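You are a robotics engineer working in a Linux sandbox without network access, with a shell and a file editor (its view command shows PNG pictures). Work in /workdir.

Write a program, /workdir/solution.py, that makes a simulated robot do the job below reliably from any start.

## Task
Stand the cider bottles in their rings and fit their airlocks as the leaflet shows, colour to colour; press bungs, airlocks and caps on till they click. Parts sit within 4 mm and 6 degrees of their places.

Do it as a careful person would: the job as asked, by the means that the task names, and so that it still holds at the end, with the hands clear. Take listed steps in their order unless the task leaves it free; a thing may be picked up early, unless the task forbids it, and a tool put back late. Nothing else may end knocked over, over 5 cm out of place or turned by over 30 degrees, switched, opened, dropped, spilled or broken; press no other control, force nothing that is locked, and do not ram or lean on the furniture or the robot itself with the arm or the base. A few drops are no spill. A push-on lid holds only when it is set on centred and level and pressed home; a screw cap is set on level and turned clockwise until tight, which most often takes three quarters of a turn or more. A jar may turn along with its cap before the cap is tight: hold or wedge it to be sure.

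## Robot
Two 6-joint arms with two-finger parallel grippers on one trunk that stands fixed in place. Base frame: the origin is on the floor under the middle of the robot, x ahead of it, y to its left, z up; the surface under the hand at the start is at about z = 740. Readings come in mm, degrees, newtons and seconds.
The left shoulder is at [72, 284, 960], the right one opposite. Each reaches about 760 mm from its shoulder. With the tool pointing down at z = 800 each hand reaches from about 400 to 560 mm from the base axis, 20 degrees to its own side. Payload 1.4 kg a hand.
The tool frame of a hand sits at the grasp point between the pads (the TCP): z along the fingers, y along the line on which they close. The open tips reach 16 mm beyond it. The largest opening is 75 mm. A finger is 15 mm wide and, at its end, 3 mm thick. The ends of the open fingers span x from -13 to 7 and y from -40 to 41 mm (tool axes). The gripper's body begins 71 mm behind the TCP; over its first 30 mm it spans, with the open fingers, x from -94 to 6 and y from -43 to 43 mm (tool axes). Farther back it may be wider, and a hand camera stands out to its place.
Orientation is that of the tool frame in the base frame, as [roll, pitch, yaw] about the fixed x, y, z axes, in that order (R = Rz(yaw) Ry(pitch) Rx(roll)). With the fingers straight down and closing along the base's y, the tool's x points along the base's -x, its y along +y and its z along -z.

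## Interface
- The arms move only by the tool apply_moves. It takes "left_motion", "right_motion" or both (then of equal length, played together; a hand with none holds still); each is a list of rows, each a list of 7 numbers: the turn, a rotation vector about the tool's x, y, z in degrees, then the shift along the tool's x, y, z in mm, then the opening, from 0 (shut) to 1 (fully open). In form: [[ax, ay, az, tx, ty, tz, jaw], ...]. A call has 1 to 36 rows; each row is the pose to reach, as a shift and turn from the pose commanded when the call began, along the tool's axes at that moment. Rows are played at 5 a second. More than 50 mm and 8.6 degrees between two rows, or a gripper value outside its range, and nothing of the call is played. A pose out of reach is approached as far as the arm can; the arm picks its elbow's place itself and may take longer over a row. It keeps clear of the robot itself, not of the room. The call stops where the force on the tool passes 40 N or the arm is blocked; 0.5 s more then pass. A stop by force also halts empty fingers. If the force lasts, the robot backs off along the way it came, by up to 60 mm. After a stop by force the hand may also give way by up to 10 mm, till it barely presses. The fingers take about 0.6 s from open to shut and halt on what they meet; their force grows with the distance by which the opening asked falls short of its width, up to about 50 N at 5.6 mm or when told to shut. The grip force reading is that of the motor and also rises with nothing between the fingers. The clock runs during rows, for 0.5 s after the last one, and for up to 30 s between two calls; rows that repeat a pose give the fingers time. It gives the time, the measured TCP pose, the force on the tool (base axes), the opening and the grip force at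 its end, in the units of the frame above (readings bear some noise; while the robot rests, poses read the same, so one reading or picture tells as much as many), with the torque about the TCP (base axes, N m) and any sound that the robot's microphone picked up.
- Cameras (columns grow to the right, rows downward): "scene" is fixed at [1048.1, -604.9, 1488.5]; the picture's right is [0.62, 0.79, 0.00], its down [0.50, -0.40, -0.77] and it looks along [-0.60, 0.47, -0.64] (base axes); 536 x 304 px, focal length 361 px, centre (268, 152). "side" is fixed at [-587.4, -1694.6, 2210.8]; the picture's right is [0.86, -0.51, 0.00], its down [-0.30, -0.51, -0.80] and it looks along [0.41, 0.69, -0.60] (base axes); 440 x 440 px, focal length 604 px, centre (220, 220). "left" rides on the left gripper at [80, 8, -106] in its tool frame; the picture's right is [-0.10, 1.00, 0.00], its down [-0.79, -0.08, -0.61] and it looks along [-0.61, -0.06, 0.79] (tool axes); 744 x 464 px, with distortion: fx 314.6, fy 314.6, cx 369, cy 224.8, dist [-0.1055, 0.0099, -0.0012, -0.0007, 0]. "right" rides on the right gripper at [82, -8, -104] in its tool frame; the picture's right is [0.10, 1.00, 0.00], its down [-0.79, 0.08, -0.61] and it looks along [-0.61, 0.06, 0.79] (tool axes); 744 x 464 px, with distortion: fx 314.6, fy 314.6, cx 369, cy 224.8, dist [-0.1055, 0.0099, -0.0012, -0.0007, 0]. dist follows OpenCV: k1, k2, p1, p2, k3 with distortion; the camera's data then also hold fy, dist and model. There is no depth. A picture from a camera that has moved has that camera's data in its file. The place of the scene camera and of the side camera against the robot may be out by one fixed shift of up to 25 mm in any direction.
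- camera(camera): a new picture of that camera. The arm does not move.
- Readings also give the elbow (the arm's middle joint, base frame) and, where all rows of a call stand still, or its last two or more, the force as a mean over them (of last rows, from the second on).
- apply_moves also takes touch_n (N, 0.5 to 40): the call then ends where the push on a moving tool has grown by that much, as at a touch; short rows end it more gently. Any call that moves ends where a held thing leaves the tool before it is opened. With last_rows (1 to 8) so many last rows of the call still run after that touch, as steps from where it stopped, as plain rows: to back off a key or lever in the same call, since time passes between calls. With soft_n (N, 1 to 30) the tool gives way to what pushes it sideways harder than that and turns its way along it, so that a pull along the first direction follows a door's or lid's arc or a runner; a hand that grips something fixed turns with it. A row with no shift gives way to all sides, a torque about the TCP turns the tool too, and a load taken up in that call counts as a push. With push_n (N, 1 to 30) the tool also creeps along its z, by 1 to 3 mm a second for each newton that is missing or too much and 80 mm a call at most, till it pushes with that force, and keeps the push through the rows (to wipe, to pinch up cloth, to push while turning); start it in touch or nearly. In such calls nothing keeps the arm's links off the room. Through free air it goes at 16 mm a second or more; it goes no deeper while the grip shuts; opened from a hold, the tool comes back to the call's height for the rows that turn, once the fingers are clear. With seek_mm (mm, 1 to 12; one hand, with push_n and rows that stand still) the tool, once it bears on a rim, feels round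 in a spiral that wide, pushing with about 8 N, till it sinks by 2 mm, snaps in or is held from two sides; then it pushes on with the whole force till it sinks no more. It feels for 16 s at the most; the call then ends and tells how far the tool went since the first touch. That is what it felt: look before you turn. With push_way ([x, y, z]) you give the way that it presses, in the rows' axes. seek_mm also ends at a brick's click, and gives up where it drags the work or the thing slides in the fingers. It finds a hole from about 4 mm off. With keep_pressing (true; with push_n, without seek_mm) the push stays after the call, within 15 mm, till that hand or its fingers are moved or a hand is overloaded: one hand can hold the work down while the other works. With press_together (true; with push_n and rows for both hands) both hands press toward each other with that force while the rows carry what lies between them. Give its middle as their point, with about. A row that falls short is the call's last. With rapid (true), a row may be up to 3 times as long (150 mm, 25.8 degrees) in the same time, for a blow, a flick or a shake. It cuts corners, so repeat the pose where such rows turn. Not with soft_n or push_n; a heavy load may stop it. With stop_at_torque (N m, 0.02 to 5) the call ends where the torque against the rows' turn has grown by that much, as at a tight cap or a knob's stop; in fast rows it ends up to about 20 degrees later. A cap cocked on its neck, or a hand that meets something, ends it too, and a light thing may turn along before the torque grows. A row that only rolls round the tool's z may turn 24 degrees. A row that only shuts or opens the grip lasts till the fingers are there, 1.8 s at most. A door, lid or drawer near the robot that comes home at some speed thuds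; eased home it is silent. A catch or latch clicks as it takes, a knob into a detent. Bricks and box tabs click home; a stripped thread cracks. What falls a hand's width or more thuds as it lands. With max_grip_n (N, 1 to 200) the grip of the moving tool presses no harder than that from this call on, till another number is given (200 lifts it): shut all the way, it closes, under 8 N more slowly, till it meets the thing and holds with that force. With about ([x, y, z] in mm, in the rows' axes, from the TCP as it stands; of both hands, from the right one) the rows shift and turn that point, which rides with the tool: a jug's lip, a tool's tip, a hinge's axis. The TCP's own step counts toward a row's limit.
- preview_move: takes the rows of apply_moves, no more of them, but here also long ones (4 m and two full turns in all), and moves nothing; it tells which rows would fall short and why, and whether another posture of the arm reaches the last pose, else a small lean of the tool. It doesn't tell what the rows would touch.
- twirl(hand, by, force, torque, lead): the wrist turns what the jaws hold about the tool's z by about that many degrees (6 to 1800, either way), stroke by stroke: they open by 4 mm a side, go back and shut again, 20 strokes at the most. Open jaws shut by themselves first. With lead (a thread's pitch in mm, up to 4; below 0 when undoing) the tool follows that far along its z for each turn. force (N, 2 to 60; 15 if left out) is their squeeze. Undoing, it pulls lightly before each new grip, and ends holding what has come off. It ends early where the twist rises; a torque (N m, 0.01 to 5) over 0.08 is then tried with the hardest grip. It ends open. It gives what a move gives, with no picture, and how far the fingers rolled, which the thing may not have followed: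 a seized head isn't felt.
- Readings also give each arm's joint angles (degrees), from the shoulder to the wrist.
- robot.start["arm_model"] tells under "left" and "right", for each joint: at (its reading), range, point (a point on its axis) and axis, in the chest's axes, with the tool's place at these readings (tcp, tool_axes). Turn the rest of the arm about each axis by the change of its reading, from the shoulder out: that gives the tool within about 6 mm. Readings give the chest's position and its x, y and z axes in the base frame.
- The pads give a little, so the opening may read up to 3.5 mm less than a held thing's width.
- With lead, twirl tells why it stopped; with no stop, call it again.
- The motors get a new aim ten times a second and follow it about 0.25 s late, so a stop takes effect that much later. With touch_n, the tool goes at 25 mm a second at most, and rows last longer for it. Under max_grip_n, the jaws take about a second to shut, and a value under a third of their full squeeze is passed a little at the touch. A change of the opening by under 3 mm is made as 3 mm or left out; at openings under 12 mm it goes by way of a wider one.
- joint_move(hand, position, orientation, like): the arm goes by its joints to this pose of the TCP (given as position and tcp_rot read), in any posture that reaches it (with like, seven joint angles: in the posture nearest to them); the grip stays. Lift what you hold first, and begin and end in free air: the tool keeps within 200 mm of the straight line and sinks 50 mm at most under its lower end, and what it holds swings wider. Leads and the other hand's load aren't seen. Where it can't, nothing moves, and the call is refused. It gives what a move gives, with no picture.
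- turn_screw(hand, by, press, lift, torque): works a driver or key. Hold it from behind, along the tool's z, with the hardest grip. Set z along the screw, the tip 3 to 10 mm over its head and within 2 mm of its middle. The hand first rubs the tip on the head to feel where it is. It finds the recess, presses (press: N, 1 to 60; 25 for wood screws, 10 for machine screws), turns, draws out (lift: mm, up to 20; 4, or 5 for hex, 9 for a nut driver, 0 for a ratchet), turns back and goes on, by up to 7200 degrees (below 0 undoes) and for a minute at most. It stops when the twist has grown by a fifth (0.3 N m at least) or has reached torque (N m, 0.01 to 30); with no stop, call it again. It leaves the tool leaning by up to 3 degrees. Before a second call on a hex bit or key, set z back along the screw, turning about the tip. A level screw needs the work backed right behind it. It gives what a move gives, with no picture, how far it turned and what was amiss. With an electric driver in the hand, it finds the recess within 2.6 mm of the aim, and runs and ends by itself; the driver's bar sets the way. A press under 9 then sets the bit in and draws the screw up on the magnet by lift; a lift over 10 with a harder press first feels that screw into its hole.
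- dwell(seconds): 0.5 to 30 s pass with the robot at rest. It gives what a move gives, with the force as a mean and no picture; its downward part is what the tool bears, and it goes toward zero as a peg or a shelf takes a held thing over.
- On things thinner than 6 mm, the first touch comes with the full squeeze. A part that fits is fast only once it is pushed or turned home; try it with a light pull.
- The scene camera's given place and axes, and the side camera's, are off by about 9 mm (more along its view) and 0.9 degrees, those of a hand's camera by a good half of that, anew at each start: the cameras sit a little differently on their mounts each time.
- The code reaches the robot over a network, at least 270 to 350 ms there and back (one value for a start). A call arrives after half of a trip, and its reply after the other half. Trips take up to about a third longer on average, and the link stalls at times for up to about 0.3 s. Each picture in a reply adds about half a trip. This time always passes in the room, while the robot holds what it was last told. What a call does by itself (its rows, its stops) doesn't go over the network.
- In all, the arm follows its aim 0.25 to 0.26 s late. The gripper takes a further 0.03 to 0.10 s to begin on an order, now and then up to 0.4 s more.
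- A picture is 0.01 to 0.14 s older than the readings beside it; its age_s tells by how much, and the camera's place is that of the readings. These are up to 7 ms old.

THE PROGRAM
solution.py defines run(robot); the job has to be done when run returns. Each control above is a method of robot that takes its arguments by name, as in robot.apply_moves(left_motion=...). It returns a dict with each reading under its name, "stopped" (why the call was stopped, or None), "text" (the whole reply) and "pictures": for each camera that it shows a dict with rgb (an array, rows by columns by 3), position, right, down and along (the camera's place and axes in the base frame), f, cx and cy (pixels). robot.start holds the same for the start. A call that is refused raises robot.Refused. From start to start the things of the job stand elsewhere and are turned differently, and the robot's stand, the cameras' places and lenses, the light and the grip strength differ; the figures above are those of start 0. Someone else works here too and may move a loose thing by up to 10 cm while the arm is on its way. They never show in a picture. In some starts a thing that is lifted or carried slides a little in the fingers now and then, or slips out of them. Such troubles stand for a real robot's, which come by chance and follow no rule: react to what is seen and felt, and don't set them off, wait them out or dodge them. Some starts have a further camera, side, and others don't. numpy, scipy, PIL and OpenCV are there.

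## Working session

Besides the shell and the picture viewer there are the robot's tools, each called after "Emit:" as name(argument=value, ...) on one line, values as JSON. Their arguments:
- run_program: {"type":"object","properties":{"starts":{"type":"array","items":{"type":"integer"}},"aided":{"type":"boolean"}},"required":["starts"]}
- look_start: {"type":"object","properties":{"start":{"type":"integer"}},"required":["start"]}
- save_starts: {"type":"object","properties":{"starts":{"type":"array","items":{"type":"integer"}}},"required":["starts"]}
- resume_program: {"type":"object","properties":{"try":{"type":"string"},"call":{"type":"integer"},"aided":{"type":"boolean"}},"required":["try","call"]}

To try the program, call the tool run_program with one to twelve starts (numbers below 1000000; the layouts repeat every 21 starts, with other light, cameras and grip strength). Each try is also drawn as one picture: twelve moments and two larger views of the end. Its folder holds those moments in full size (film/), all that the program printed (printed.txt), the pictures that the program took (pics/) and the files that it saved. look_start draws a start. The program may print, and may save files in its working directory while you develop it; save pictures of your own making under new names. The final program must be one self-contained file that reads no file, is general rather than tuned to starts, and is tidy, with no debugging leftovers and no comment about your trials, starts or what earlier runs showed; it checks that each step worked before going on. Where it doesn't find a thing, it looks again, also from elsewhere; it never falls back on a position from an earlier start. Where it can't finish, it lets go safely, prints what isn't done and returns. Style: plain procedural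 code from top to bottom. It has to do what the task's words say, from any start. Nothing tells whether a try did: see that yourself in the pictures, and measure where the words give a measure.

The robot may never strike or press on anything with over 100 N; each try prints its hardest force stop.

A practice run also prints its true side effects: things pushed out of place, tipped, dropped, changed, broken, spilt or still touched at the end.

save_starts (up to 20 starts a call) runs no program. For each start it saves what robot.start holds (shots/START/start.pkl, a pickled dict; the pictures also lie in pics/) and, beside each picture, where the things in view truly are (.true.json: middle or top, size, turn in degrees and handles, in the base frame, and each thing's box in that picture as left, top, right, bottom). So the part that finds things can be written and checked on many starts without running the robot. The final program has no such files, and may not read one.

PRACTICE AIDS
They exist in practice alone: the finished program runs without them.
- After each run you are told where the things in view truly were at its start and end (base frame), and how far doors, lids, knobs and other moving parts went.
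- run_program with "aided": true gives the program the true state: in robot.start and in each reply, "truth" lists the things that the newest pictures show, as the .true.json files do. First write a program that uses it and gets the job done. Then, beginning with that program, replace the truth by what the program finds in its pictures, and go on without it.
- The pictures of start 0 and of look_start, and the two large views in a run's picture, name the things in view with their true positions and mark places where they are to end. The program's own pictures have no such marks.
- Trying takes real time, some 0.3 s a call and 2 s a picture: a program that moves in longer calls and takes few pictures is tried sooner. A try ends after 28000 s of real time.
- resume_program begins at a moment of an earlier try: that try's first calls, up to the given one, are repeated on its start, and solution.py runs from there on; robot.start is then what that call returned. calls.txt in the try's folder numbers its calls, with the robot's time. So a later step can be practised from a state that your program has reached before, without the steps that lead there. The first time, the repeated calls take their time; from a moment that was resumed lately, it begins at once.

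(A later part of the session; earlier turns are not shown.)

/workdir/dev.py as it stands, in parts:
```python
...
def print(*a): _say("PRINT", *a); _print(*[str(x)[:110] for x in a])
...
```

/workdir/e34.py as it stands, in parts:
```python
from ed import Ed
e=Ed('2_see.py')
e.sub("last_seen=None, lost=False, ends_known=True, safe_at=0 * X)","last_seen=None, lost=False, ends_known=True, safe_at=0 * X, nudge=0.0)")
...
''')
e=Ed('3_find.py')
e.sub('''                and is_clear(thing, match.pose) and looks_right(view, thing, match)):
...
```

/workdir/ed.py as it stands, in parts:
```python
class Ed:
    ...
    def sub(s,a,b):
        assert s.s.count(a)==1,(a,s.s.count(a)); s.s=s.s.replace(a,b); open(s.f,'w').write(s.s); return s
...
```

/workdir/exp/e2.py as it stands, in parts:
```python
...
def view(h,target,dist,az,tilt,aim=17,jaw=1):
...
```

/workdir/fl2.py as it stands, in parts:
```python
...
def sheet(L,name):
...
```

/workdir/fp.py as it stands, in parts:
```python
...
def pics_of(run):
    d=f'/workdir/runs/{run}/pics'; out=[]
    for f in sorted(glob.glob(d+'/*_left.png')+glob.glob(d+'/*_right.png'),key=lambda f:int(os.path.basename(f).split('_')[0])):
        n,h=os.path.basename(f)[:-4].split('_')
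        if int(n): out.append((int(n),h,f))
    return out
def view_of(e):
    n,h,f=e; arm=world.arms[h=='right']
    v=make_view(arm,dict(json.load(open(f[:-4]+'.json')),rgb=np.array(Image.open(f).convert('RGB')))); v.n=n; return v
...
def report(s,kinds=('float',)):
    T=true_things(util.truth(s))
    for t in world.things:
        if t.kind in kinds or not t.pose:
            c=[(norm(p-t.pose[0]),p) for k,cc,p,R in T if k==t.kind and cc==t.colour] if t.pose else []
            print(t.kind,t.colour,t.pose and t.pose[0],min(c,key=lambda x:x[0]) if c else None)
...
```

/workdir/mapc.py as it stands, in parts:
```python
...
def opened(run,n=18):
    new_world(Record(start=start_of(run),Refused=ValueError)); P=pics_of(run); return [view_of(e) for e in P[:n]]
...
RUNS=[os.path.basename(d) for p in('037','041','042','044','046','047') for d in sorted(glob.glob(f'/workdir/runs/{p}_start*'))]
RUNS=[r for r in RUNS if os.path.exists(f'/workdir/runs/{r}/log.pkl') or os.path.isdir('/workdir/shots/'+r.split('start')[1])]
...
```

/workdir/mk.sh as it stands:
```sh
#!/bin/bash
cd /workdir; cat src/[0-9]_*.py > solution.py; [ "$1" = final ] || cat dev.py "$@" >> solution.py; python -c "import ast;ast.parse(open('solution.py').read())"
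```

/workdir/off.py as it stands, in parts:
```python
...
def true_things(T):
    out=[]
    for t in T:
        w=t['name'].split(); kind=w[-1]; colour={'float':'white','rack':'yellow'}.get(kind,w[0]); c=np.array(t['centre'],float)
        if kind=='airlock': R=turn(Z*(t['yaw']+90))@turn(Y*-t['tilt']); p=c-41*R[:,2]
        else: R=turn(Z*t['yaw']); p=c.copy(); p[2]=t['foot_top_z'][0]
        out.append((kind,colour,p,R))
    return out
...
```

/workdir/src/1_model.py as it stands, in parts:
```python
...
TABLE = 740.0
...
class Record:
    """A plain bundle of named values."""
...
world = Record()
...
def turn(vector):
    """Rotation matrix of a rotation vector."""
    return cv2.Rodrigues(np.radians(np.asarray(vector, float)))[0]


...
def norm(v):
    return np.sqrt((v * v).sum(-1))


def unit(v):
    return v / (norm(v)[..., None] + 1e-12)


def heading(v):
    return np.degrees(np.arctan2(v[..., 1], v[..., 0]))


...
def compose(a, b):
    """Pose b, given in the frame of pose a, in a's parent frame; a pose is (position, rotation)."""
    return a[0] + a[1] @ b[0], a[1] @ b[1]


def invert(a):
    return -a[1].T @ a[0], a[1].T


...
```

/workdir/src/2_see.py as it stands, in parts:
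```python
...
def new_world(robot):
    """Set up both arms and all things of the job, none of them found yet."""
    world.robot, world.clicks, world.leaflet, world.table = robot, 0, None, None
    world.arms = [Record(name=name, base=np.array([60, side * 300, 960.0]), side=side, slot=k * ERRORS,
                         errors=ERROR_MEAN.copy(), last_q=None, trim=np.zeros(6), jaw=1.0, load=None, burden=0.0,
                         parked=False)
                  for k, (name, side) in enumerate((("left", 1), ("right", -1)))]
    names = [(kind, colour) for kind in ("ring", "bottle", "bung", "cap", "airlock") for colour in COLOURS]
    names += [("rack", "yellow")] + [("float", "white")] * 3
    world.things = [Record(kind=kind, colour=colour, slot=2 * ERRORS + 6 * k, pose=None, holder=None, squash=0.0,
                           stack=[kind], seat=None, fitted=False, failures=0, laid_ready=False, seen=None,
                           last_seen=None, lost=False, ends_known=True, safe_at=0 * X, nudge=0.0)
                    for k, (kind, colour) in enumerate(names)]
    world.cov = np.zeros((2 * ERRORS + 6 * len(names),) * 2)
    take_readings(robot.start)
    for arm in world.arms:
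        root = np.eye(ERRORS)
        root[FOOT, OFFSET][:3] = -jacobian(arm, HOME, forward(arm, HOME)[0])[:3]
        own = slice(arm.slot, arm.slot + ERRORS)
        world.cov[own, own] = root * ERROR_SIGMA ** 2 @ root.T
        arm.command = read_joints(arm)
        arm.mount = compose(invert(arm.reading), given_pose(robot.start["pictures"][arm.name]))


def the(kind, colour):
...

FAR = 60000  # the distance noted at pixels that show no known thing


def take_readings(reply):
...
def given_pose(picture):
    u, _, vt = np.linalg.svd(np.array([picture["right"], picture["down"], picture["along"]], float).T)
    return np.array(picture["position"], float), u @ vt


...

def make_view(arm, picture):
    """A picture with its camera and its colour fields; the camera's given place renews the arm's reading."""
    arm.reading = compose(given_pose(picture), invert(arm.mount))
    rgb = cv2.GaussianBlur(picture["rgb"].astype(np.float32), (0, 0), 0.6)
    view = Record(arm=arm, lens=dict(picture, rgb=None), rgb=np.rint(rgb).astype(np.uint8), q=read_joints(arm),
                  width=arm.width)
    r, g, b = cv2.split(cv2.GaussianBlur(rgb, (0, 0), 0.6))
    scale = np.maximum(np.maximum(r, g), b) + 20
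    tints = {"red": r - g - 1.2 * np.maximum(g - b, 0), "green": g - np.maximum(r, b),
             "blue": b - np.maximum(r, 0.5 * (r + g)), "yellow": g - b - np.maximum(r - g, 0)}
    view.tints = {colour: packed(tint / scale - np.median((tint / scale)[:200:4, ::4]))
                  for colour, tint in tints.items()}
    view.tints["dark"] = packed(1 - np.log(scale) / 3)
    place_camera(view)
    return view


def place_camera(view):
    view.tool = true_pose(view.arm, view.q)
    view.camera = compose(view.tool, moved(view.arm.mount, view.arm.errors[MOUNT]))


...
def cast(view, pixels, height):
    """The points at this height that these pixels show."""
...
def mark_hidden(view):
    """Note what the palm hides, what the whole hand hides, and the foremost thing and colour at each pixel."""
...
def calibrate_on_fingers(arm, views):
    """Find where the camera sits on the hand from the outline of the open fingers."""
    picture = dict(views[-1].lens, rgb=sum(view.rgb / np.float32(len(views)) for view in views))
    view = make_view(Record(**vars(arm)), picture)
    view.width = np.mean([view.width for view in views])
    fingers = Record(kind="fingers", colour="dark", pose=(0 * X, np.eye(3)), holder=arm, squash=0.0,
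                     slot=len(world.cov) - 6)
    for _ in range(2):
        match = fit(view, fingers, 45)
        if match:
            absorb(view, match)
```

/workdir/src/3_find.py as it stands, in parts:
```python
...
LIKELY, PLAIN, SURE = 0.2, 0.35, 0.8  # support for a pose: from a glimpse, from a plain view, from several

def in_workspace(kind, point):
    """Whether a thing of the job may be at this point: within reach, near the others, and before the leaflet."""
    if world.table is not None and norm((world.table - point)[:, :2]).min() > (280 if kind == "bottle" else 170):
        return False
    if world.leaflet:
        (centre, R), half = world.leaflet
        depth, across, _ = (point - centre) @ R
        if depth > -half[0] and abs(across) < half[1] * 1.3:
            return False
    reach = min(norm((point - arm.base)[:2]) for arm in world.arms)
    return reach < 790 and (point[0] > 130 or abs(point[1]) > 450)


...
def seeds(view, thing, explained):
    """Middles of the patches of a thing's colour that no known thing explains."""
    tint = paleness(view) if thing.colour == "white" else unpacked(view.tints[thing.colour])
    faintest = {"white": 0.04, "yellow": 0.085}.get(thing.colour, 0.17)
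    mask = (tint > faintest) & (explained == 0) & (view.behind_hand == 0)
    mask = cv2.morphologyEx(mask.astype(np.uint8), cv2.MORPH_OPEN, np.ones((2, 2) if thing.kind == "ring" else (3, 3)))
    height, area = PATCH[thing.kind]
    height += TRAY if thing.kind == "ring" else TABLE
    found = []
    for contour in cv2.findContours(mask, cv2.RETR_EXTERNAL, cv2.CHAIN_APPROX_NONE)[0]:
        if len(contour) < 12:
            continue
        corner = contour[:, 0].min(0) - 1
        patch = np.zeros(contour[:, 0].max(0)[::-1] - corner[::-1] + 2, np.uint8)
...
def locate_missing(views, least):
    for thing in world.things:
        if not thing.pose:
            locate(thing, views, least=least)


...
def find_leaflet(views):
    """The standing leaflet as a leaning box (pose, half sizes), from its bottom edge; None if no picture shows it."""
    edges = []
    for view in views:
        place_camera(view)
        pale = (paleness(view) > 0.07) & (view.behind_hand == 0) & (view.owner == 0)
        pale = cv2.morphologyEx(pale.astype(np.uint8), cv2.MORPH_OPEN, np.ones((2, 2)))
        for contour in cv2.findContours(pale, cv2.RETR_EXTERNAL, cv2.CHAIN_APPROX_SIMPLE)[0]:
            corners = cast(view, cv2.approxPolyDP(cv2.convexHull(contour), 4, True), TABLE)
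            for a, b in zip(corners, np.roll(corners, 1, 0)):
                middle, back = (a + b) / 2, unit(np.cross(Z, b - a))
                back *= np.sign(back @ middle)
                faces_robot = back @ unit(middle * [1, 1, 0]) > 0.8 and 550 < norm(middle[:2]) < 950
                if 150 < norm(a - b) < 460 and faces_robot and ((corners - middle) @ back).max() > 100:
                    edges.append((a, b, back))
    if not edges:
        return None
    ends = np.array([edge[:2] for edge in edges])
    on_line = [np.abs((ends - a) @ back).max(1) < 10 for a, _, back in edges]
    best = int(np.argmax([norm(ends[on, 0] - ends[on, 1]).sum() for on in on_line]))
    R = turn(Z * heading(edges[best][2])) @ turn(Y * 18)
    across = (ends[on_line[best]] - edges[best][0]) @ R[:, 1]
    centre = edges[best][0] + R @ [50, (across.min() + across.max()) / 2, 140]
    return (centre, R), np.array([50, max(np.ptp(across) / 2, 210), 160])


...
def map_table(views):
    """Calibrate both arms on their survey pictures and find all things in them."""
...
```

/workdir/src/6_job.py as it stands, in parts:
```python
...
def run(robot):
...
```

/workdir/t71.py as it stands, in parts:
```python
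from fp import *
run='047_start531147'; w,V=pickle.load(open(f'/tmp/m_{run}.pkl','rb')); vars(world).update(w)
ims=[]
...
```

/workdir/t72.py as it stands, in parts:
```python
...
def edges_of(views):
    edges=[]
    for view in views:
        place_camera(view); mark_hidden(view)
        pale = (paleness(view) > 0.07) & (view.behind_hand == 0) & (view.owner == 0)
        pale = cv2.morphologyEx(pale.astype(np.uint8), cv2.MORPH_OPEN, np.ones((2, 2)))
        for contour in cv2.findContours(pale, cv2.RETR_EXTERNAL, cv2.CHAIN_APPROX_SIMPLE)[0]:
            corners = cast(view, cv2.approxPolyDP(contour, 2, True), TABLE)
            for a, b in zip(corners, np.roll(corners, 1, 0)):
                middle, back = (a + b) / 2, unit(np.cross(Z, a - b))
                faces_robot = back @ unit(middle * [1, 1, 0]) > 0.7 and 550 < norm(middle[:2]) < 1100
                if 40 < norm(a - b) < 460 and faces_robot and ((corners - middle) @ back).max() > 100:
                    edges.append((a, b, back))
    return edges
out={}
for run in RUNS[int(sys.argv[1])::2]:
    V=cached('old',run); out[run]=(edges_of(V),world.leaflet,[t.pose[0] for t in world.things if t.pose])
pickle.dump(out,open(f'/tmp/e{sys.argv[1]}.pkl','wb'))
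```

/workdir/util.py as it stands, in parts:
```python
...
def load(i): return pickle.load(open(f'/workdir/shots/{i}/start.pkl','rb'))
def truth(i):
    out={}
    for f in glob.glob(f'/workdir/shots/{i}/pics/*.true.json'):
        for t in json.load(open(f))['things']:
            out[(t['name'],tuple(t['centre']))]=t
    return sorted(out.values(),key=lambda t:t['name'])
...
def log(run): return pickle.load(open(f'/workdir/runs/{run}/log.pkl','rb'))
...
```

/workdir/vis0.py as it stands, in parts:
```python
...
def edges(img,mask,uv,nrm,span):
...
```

View /workdir/view/a.png

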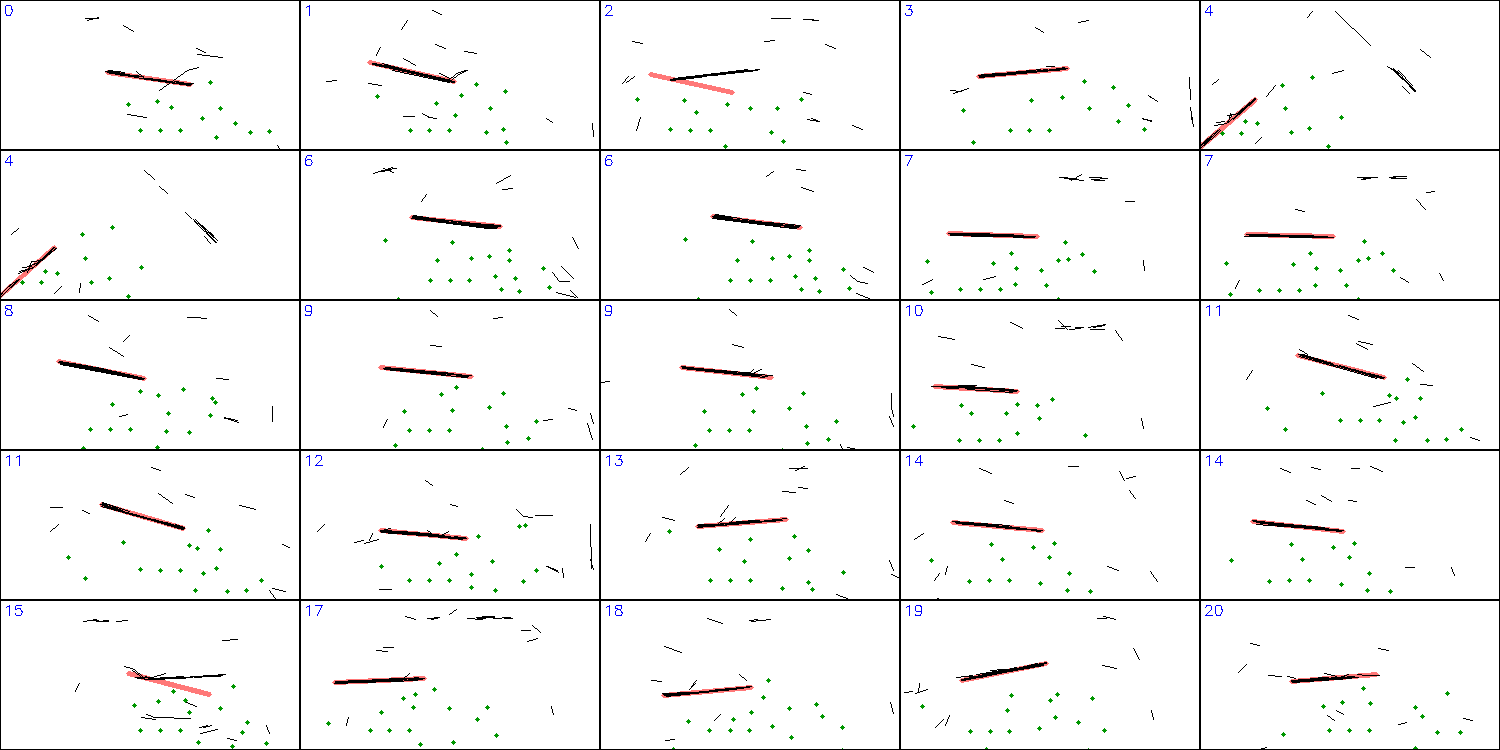

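```bash
cd /workdir && export OMP_NUM_THREADS=1 && cat ed.py && python - <<'E'
from ed import Ed
e=Ed('3_find.py')
e.sub('''def in_workspace(kind, point):''','''def behind_leaflet(points):
    (centre, R), half = world.leaflet
    depth, across, _ = ((points - centre) @ R).T
    return (depth > -half[0]) & (np.abs(across) < half[1] * 1.3)


def in_workspace(kind, point):''')
e.sub('''    if world.leaflet:
        (centre, R), half = world.leaflet
        depth, across, _ = (point - centre) @ R
        if depth > -half[0] and abs(across) < half[1] * 1.3:
            return False
''','''    if world.leaflet and behind_leaflet(point):
        return False
''')
e.sub('''    mask = cv2.morphologyEx(mask.astype(np.uint8), cv2.MORPH_OPEN, np.ones((2, 2) if''','''    if thing.colour == "white" and world.leaflet and mask.any():  # a float before the leaflet would merge with it
        mask[mask] = ~behind_leaflet(cast(view, np.argwhere(mask)[:, ::-1], TABLE - 8))
    mask = cv2.morphologyEx(mask.astype(np.uint8), cv2.MORPH_OPEN, np.ones((2, 2) if''')
e.sub('''            corners = cast(view, cv2.approxPolyDP(cv2.convexHull(contour), 4, True), TABLE)
            for a, b in zip(corners, np.roll(corners, 1, 0)):
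                middle, back = (a + b) / 2, unit(np.cross(Z, b - a))
                back *= np.sign(back @ middle)
                faces_robot = back @ unit(middle * [1, 1, 0]) > 0.8 and 550 < norm(middle[:2]) < 950
                if 150 < norm(a - b) < 460 and faces_robot and ((corners - middle) @ back).max() > 100:
                    edges.append((a, b, back))
    if not edges:
        return None
    ends = np.array([edge[:2] for edge in edges])
    on_line = [np.abs((ends - a) @ back).max(1) < 10 for a, _, back in edges]
    best = int(np.argmax([norm(ends[on, 0] - ends[on, 1]).sum() for on in on_line]))
    R = turn(Z * heading(edges[best][2])) @ turn(Y * 18)
    across = (ends[on_line[best]] - edges[best][0]) @ R[:, 1]
    centre = edges[best][0] + R @ [50, (across.min() + across.max()) / 2, 140]
    return (centre, R), np.array([50, max(np.ptp(across) / 2, 210), 160])
''','''            corners = cast(view, cv2.approxPolyDP(contour, 2, True), TABLE)
            for a, b in zip(corners, np.roll(corners, 1, 0)):
                middle, back = (a + b) / 2, unit(np.cross(Z, a - b))
                faces_robot = back @ unit(middle * [1, 1, 0]) > 0.7 and 550 < norm(middle[:2]) < 950
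                if 60 < norm(a - b) < 460 and faces_robot and ((corners - middle) @ back).max() > 100:
                    edges.append((a, b, back))
    ends = np.reshape([edge[:2] for edge in edges], (-1, 2, 3))
    lines = [ends[np.abs((ends - a) @ back).max(1) < 10] for a, _, back in edges]
    line = max(lines, key=lambda runs: norm(runs[:, 0] - runs[:, 1]).sum(), default=ends)
    along = (line[:, 0] - line[:, 1]).sum(0)
    if norm(along) < 300:
        return None
    R, middle = turn(Z * (heading(along) + 90)) @ turn(Y * 18), line.mean((0, 1))
    across = (line - middle) @ R[:, 1]
    centre = middle + R @ [50, (across.min() + across.max()) / 2, 140]
    return (centre, R), np.array([50, max(np.ptp(across) / 2, 210), 160])
''')
e=Ed('2_see.py')
e.sub('''                         parked=False)''','''                         parked=False, gains=1.0)''')
e.sub('''        arm.mount = compose(invert(arm.reading), given_pose(robot.start["pictures"][arm.name]))
''','''        arm.mount = compose(invert(arm.reading), given_pose(robot.start["pictures"][arm.name]))
        arm.gains = colour_gains(make_view(arm, robot.start["pictures"][arm.name]))
''')
e.sub('''def make_view(arm, picture):''','''def colour_gains(view):
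    """The gains that undo a camera's colour cast, as far as the grey of the hand shows a strong one."""
    mark_hidden(view)
    hand = view.rgb[view.behind_palm > 0] + 1.0
    tinge = np.log(np.median(hand[hand.sum(1) <= np.median(hand.sum(1))], axis=0) / HAND_GREY)
    tinge -= tinge.mean()
    return np.exp(-tinge * (tinge @ tinge) / (tinge @ tinge + 0.04)).astype(np.float32)


def balanced(rgb, gains):
    """A picture with these gains; a channel that was at its limit stays nearly as bright as the brightest."""
    even = rgb.astype(np.float32) * gains
    return np.minimum(np.maximum(even, 0.9 * (rgb > 250) * even.max(-1, keepdims=True)), 255, dtype=np.float32)


def make_view(arm, picture):''')
e.sub('''cv2.GaussianBlur(picture["rgb"].astype(np.float32), (0, 0), 0.6)''','''cv2.GaussianBlur(balanced(picture["rgb"], arm.gains), (0, 0), 0.6)''')
e.sub('''make_view(Record(**vars(arm)), picture)''','''make_view(Record(**dict(vars(arm), gains=1.0)), picture)''')
e.sub('''FAR = 60000  # the distance noted at pixels that show no known thing
''','''FAR = 60000                  # the distance noted at pixels that show no known thing
HAND_GREY = (1.02, 1, 0.92)  # the hand's colour over a wooden table
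''')
E
cat > t74.py <<'E'
from off import *
import os
A=[];G=[];S=sorted(os.listdir('shots'))
for s in S:
    st=util.load(s); new_world(Record(start=st,Refused=ValueError))
    for arm in world.arms:
        G.append(arm.gains); arm.gains=1.; v=make_view(arm,st['pictures'][arm.name]); mark_hidden(v)
        hand=v.rgb[v.behind_palm>0]+1.; A.append(np.median(hand[hand.sum(1)<=np.median(hand.sum(1))],axis=0))
A=np.array(A);G=np.array(G);P=[0,1,5,25,50,75,95,99,100]
print(np.percentile(A[:,1],P));print(np.percentile(A[:,0]/A[:,1],P),np.percentile(A[:,2]/A[:,1],P))
for k in range(3): print(np.percentile(G[:,k],P))
k=S.index('847306'); print(A[2*k],G[2*k])
E
python t74.py
```

```text
class Ed:
    def __init__(s,f): s.f='/workdir/src/'+f; s.s=open(s.f).read()
    def sub(s,a,b):
        assert s.s.count(a)==1,(a,s.s.count(a)); s.s=s.s.replace(a,b); open(s.f,'w').write(s.s); return s
    def span(s,a,b,new):
        i=s.s.index(a); j=s.s.index(b,i) if b else len(s.s); s.s=s.s[:i]+new+s.s[j:]; open(s.f,'w').write(s.s); return s
[31.   34.87 41.35 49.   55.   60.   68.   74.   77.  ]
[0.54 0.88 0.93 0.98 1.02 1.05 1.1  1.14 1.2 ] [0.81 0.82 0.84 0.88 0.91 0.95 1.   1.03 1.3 ]
[0.93 0.97 0.98 1.   1.   1.   1.02 1.07 1.66]
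[0.91 0.99 1.   1.   1.   1.   1.   1.01 1.01]
[0.66 0.95 0.98 1.   1.   1.   1.02 1.03 1.07]
[37. 69. 90.] [1.66 0.91 0.66]
```

```bash
cd /workdir && export OMP_NUM_THREADS=1 && cat > t75.py <<'E'
from mapc import *
ims=[]
for run in('047_start847306','047_start531147'):
    V=opened(run); map_table(V); print([t.kind+t.colour for t in world.things if not t.pose],world.leaflet[0][0],heading(world.leaflet[0][1][:,0]),world.leaflet[1])
    locate_missing(V,SURE); report(run.split('start')[1])
    if '847' in run:
        P=pics_of(run); ims=[V[5].rgb,V[6].rgb]+[view_of(e).rgb for e in P if e[1]=='left' and e[0]>1300][:40:10]
util.sheet([cv2.resize(i,(558,348)) for i in ims],'view/a.png',2)
E
python t75.py
```

```text
[] [883.03 242.52 857.7 ] 11.162397717657043 [ 50.   222.93 160.  ]
float white [677.6  189.65 740.53] (np.float64(0.8742351719827967), array([677., 190., 740.]))
float white [ 499.09 -272.49  741.13] (np.float64(1.6480159965909544), array([ 498., -273.,  740.]))
float white [567.25 -26.77 740.81] (np.float64(1.5058557841394364), array([566., -27., 740.]))
['floatwhite'] [ 855.   -144.06  857.7 ] 1.5054129579189635 [ 50.  216.5 160. ]
float white [ 435.26 -244.91  740.9 ] (np.float64(1.961302230231306), array([ 437., -245.,  740.]))
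float white [ 694.27 -119.16  740.37] (np.float64(3.5030691597504355), array([ 697., -117.,  740.]))
float white [ 708.94 -218.49  739.49] (np.float64(2.751096948733352), array([ 710., -216.,  740.]))
```

View /workdir/view/a.png

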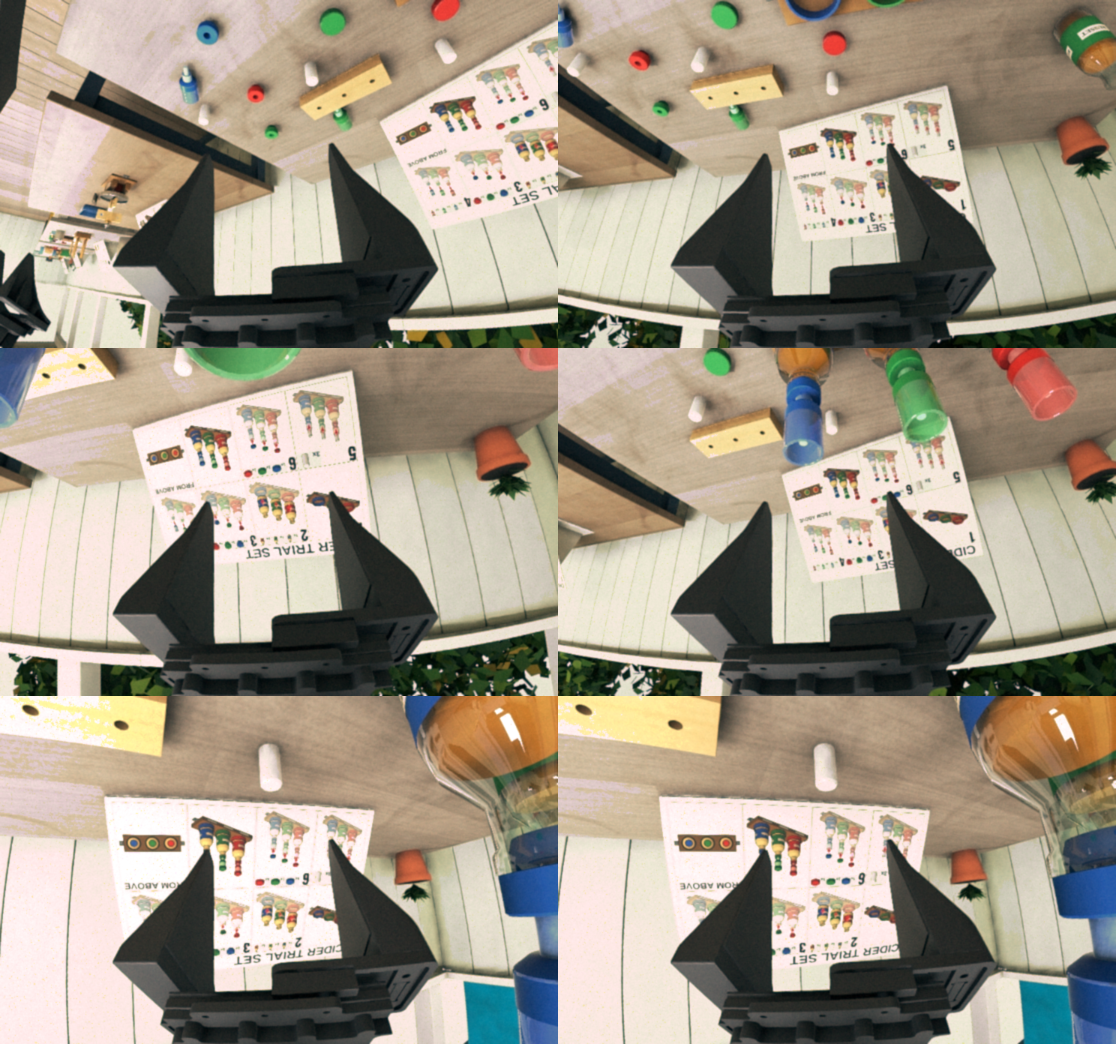

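```bash
cd /workdir && export OMP_NUM_THREADS=1 && sed -i 's/0.9 \* (rgb > 250)/0.85 * (rgb > 250)/' src/2_see.py && cat > t76.py <<'E'
from mapc import *
for run in RUNS[int(sys.argv[1])::2]:
    w=pickle.load(open(f'/workdir/maps/old_{run}.pkl','rb')); vars(world).update(w)
    for a in world.arms: a.gains=1.
    V=[view_of(e) for e in pics_of(run)[:18]]
    for v in V: place_camera(v); mark_hidden(v)
    f=lambda L:np.r_[(L[0][0]+L[0][1]@[-50,0,-140])[:2],heading(L[0][1][:,0]),L[1][1]].round().astype(int).tolist() if L else None
    old=world.leaflet; world.leaflet=L=find_leaflet(V); l=int(run.split('start')[1])%21
    gap=min((-((p+22*Z-L[0][0])@L[0][1])[0]-50,k) for k,c,p,R in true_things(util.truth(l)) if abs(((p-L[0][0])@L[0][1])[1])<L[1][1]*1.3)
    print(l,f(L),'old',f(old) if not old or norm(old[0][0]-L[0][0])>15 else '',round(gap[0]),gap[1])
E
(python t76.py 0 >/tmp/o1 & python t76.py 1 > /tmp/o2; wait); cat /tmp/o1 /tmp/o2 | sort -n
```

```text
0 [755, 6, -8, 214] old  108 bottle
0 [758, 7, -9, 217] old  111 bottle
1 [786, 182, -13, 212] old  63 cap
1 [788, 190, -13, 215] old  63 cap
2 [777, 177, 6, 224] old [732, 291, -13, 210] 68 float
2 [778, 184, 6, 220] old  70 float
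3 [787, 134, 6, 221] old  139 cap
3 [788, 135, 5, 224] old  139 cap
4 [513, 638, 42, 218] old  58 bung
4 [515, 639, 42, 218] old  60 bung
4 [519, 635, 42, 216] old  62 bung
5 [738, 220, 6, 228] old  115 airlock
6 [785, -27, -7, 218] old  35 airlock
6 [786, -30, -7, 222] old  38 airlock
6 [789, -29, -7, 218] old  38 airlock
7 [719, 298, -1, 216] old  86 airlock
7 [721, 310, -1, 220] old  89 airlock
7 [723, 293, -2, 216] old  87 airlock
7 [724, 296, -2, 218] old  88 airlock
8 [791, 247, -11, 224] old  66 float
8 [796, 242, -11, 220] old  71 float
9 [788, 113, -5, 223] old  68 float
9 [789, 117, -6, 228] old  68 float
9 [793, 130, -6, 214] old  69 float
9 [795, 117, -5, 227] old  74 float
10 [708, 378, -3, 215] old  58 airlock
10 [711, 378, -3, 216] old  60 airlock
10 [713, 373, -4, 218] old  59 airlock
11 [811, 39, -16, 223] old  70 cap
11 [817, 36, -17, 217] old  73 cap
11 [817, 45, -16, 222] old  74 cap
12 [727, 134, -5, 216] old  -6 float
12 [731, 134, -5, 224] old  -3 float
13 [786, 41, 4, 223] old  85 float
13 [788, 52, 4, 214] old  87 float
14 [768, 260, -6, 227] old  47 airlock
14 [768, 261, -5, 226] old  48 airlock
14 [771, 255, -6, 229] old  50 airlock
14 [771, 266, -6, 227] old  50 airlock
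15 [760, -149, 1, 217] old [761, -169, 2, 210] 50 bung
15 [764, -150, 2, 213] old [730, -95, -14, 210] 57 bung
16 [783, 214, -6, 217] old  115 airlock
17 [747, 361, 3, 218] old  60 bung
17 [751, 355, 3, 218] old  64 bung
18 [693, 212, 5, 223] old  58 float
19 [790, 229, 12, 217] old  120 float
19 [792, 230, 12, 218] old  122 float
20 [758, 70, 3, 225] old  62 float
20 [758, 71, 3, 221] old  64 float
```

```bash
cd /workdir && export OMP_NUM_THREADS=1 && python - <<'E'
from ed import Ed
Ed('3_find.py').sub('''    (centre, R), half = world.leaflet
    depth, across, _ = ((points - centre) @ R).T
    return (depth > -half[0]) & (np.abs(across) < half[1] * 1.3)
''','''    """Whether points lie in the shadow that the leaflet casts away from the robot."""
    (centre, R), half = world.leaflet
    depth, across, _ = ((points - centre) @ R + [half[0], 0, 0]).T
    return (depth > 0) & (np.abs(across) < half[1] + np.minimum(depth, 65))
''')
E
cat > t77.py <<'E'
from mapc import *
for run in RUNS:
    l=int(run.split('start')[1])%21
    if l not in (12,6): continue
    w=pickle.load(open(f'/workdir/maps/old_{run}.pkl','rb')); vars(world).update(w)
    for a in world.arms: a.gains=1.
    V=[view_of(e) for e in pics_of(run)[:18]]
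    for v in V: place_camera(v); mark_hidden(v)
    world.leaflet=L=find_leaflet(V)
    print(l,L[1][1],[(k,((p+22*Z-L[0][0])@L[0][1]+[50,0,0])[:2],behind_leaflet(p+22*Z)) for k,c,p,R in true_things(util.truth(l)) if ((p-L[0][0])@L[0][1])[0]>-95])
E
python t77.py
```

```text
6 222.28055229635982 [('airlock', array([ -38.19, -254.36]), np.False_)]
12 223.51952042855677 [('float', array([   2.74, -280.37]), np.False_), ('airlock', array([  13.37, -484.91]), np.False_), ('bung', array([  63.85, -478.59]), np.False_)]
6 218.43367058561628 [('airlock', array([ -35.14, -257.45]), np.False_)]
12 216.13052484249226 [('float', array([   5.61, -280.18]), np.False_), ('airlock', array([  15.75, -484.76]), np.False_), ('bung', array([  66.25, -478.55]), np.False_)]
6 217.55366761227737 [('airlock', array([ -37.91, -256.56]), np.False_)]
```

```bash
cd /workdir && awk 'length>120' src/*.py; bash mk.sh && cat dev.py | head -70; cat tr.sh
```

```text
# ======== development wrapper
import pickle as _pk, time as _time, traceback as _tb
_LOG, _TRACE = [], []
def _truth(thing):
    T = [t for t in (world.reply.get("truth") or []) if t["name"].split()[-1] == thing.kind and (thing.colour in ("white", "yellow") or t["name"].startswith(thing.colour))]
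    if not T: return ""
    pose = compose(tool_pose(thing.holder), thing.pose) if thing.holder else thing.pose
    if pose is None: return " true%s" % [t["centre"] for t in T]
    c = middle_of(thing, pose); t = min(T, key=lambda t: norm(np.array(t["centre"]) - c))
    return " est%s t%.0f err%s t%s" % (c.round(1), between(pose[1][:, 2], Z), (c - t["centre"]).round(1), t["tilt"])
def _say(*a): _TRACE.append("%3d %6.1f " % (len(_LOG), world.reply["t"]) + " ".join(map(str, a)))
def _name(t): return t.kind[:3] + "-" + t.colour[0] if hasattr(t, "kind") else t.name if hasattr(t, "name") else ""
_ask = ask
_CAP = [1150, 16]
def ask(control, **kw):
    if len(_LOG) >= _CAP[0] or sum("PRINT" in x for x in _TRACE) > _CAP[1]: raise KeyError("dev cap")
    reply = _ask(control, **kw)
    r = dict(reply); world.reply = {**world.reply, **r}
    r["pictures"] = {k: dict(p, rgb=cv2.imencode(".png", np.ascontiguousarray(p["rgb"]), [cv2.IMWRITE_PNG_COMPRESSION, 1])[1]) for k, p in (r.get("pictures") or {}).items()}
    _LOG.append((kw, r))
    if r.get("heard") or r.get("stopped"): _say("   HEARD/STOP", r.get("heard"), r.get("stopped"))
    return reply
def _wrap(name, after=None):
    f = globals()[name]
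    def g(*a, **k):
        if not after: _say(name, *[_name(x) for x in a], (a[1].arm.name[0], place_of(a[1].arm, compose(ground_frame(a[0].pose), a[1].tool)).round().tolist(), a[1].girth) if name == "pick" else "")
        r = f(*a, **k)
        if after: _say("  ", name, after(r, *a))
        return r
    globals()[name] = g
for _n in ("inspect", "tow", "pick", "put_down", "insert", "press", "search", "recover", "survey"): _wrap(_n)
_hollow = shows_hollow
def shows_hollow(view, thing, pose, end):
    r = _hollow(view, thing, pose, end)
    if thing.kind == "cap" and r > 0 and thing.pose and norm(thing.pose[0] - pose[0]) < 6 and norm(world.cov[slots(thing), slots(thing)].diagonal()[:2]) < 100: _say("     open", _name(thing), end)
    return r
_fits = {}
_fit = fit
def fit(view, thing, reach=None):
    m = _fit(view, thing, reach); _fits[thing.slot] = m; return m
def _m(t): m = t.seen or _fits.get(t.slot); return "[%.2f n%d s%.1f]" % (m.score, m.count, m.surprise) if m else "[none]"
_wrap("look", lambda r, arm, *w: " | ".join(_name(t) + ("" if t.seen else " UNSEEN") + _m(t) + _truth(t) for t in w))
_wrap("settle", lambda r, arm, pose, *a: "miss%s trim%s" % ((tool_pose(arm)[0] - pose[0]).round(1), arm.trim.round(1)))
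for _n in ("dip", "hook_on"): _wrap(_n, lambda r, arm, mouth, R: "%s %s" % ((mouth - foot_of(arm))[2] > 2, (foot_of(arm) - mouth).round(1)))
_wrap("sink", lambda r, *a: r); _wrap("find_slid", lambda r, v, t: "%s %s" % (r and round(r.score, 2), _truth(t)))
_wrap("shows_float", lambda r, v, b: "%s %s" % (r, sample(v.rgb, project(v, on_axis(b, 221) + np.outer([4, 0], unit((b.pose[0] - v.camera[0]) * [1, 1, 0])) - np.outer([0, 25], Z))).round().tolist())); _wrap("find_askew", lambda r, v, t: "%s %s" % (bool(r), _truth(t)))
_wrap("set_jaws", lambda r, arm, *a: "w%.1f f%.1f" % (arm.width, world.reply[arm.name + "_finger_force"]))
_wrap("push_until_click", lambda r, *a: r)
_wrap("locate", lambda r, t, *a: "%s %s %s" % (_name(t), r and round(r.score, 2), _truth(t)))
_print = print
def print(*a): _say("PRINT", *a); _print(*[str(x)[:110] for x in a])
_run = run
def run(robot):
    t0 = _time.process_time(); np.set_printoptions(suppress=True, linewidth=200)
    start = dict(robot.start, pictures={k: dict(p, rgb=None) for k, p in robot.start["pictures"].items()}); world.reply = robot.start
    try: _run(robot)
    except Exception: _print(_tb.format_exc()[-900:] if 'dev cap' not in _tb.format_exc()[-30:] else 'DEV CAP')
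    _print("calls %d pics %d t %.0f cpu %.0f" % (len(_LOG), sum("camera" in k for k, _ in _LOG), world.reply["t"], _time.process_time() - t0))
    open("trace.txt", "w").write("\n".join(_TRACE) + "\n"); _pk.dump((start, _LOG), open("log.pkl", "wb"))
#!/bin/bash
# tr.sh RUNDIRPREFIX from to
awk -v a=$2 -v b=$3 '$1>=a && $1<=b' /workdir/runs/$1*/trace.txt | sed -E 's/ est\[[^]]*\]//g; s/ +/ /g; s/\[ /[/g; s/\. / /g' | cut -c1-170
```

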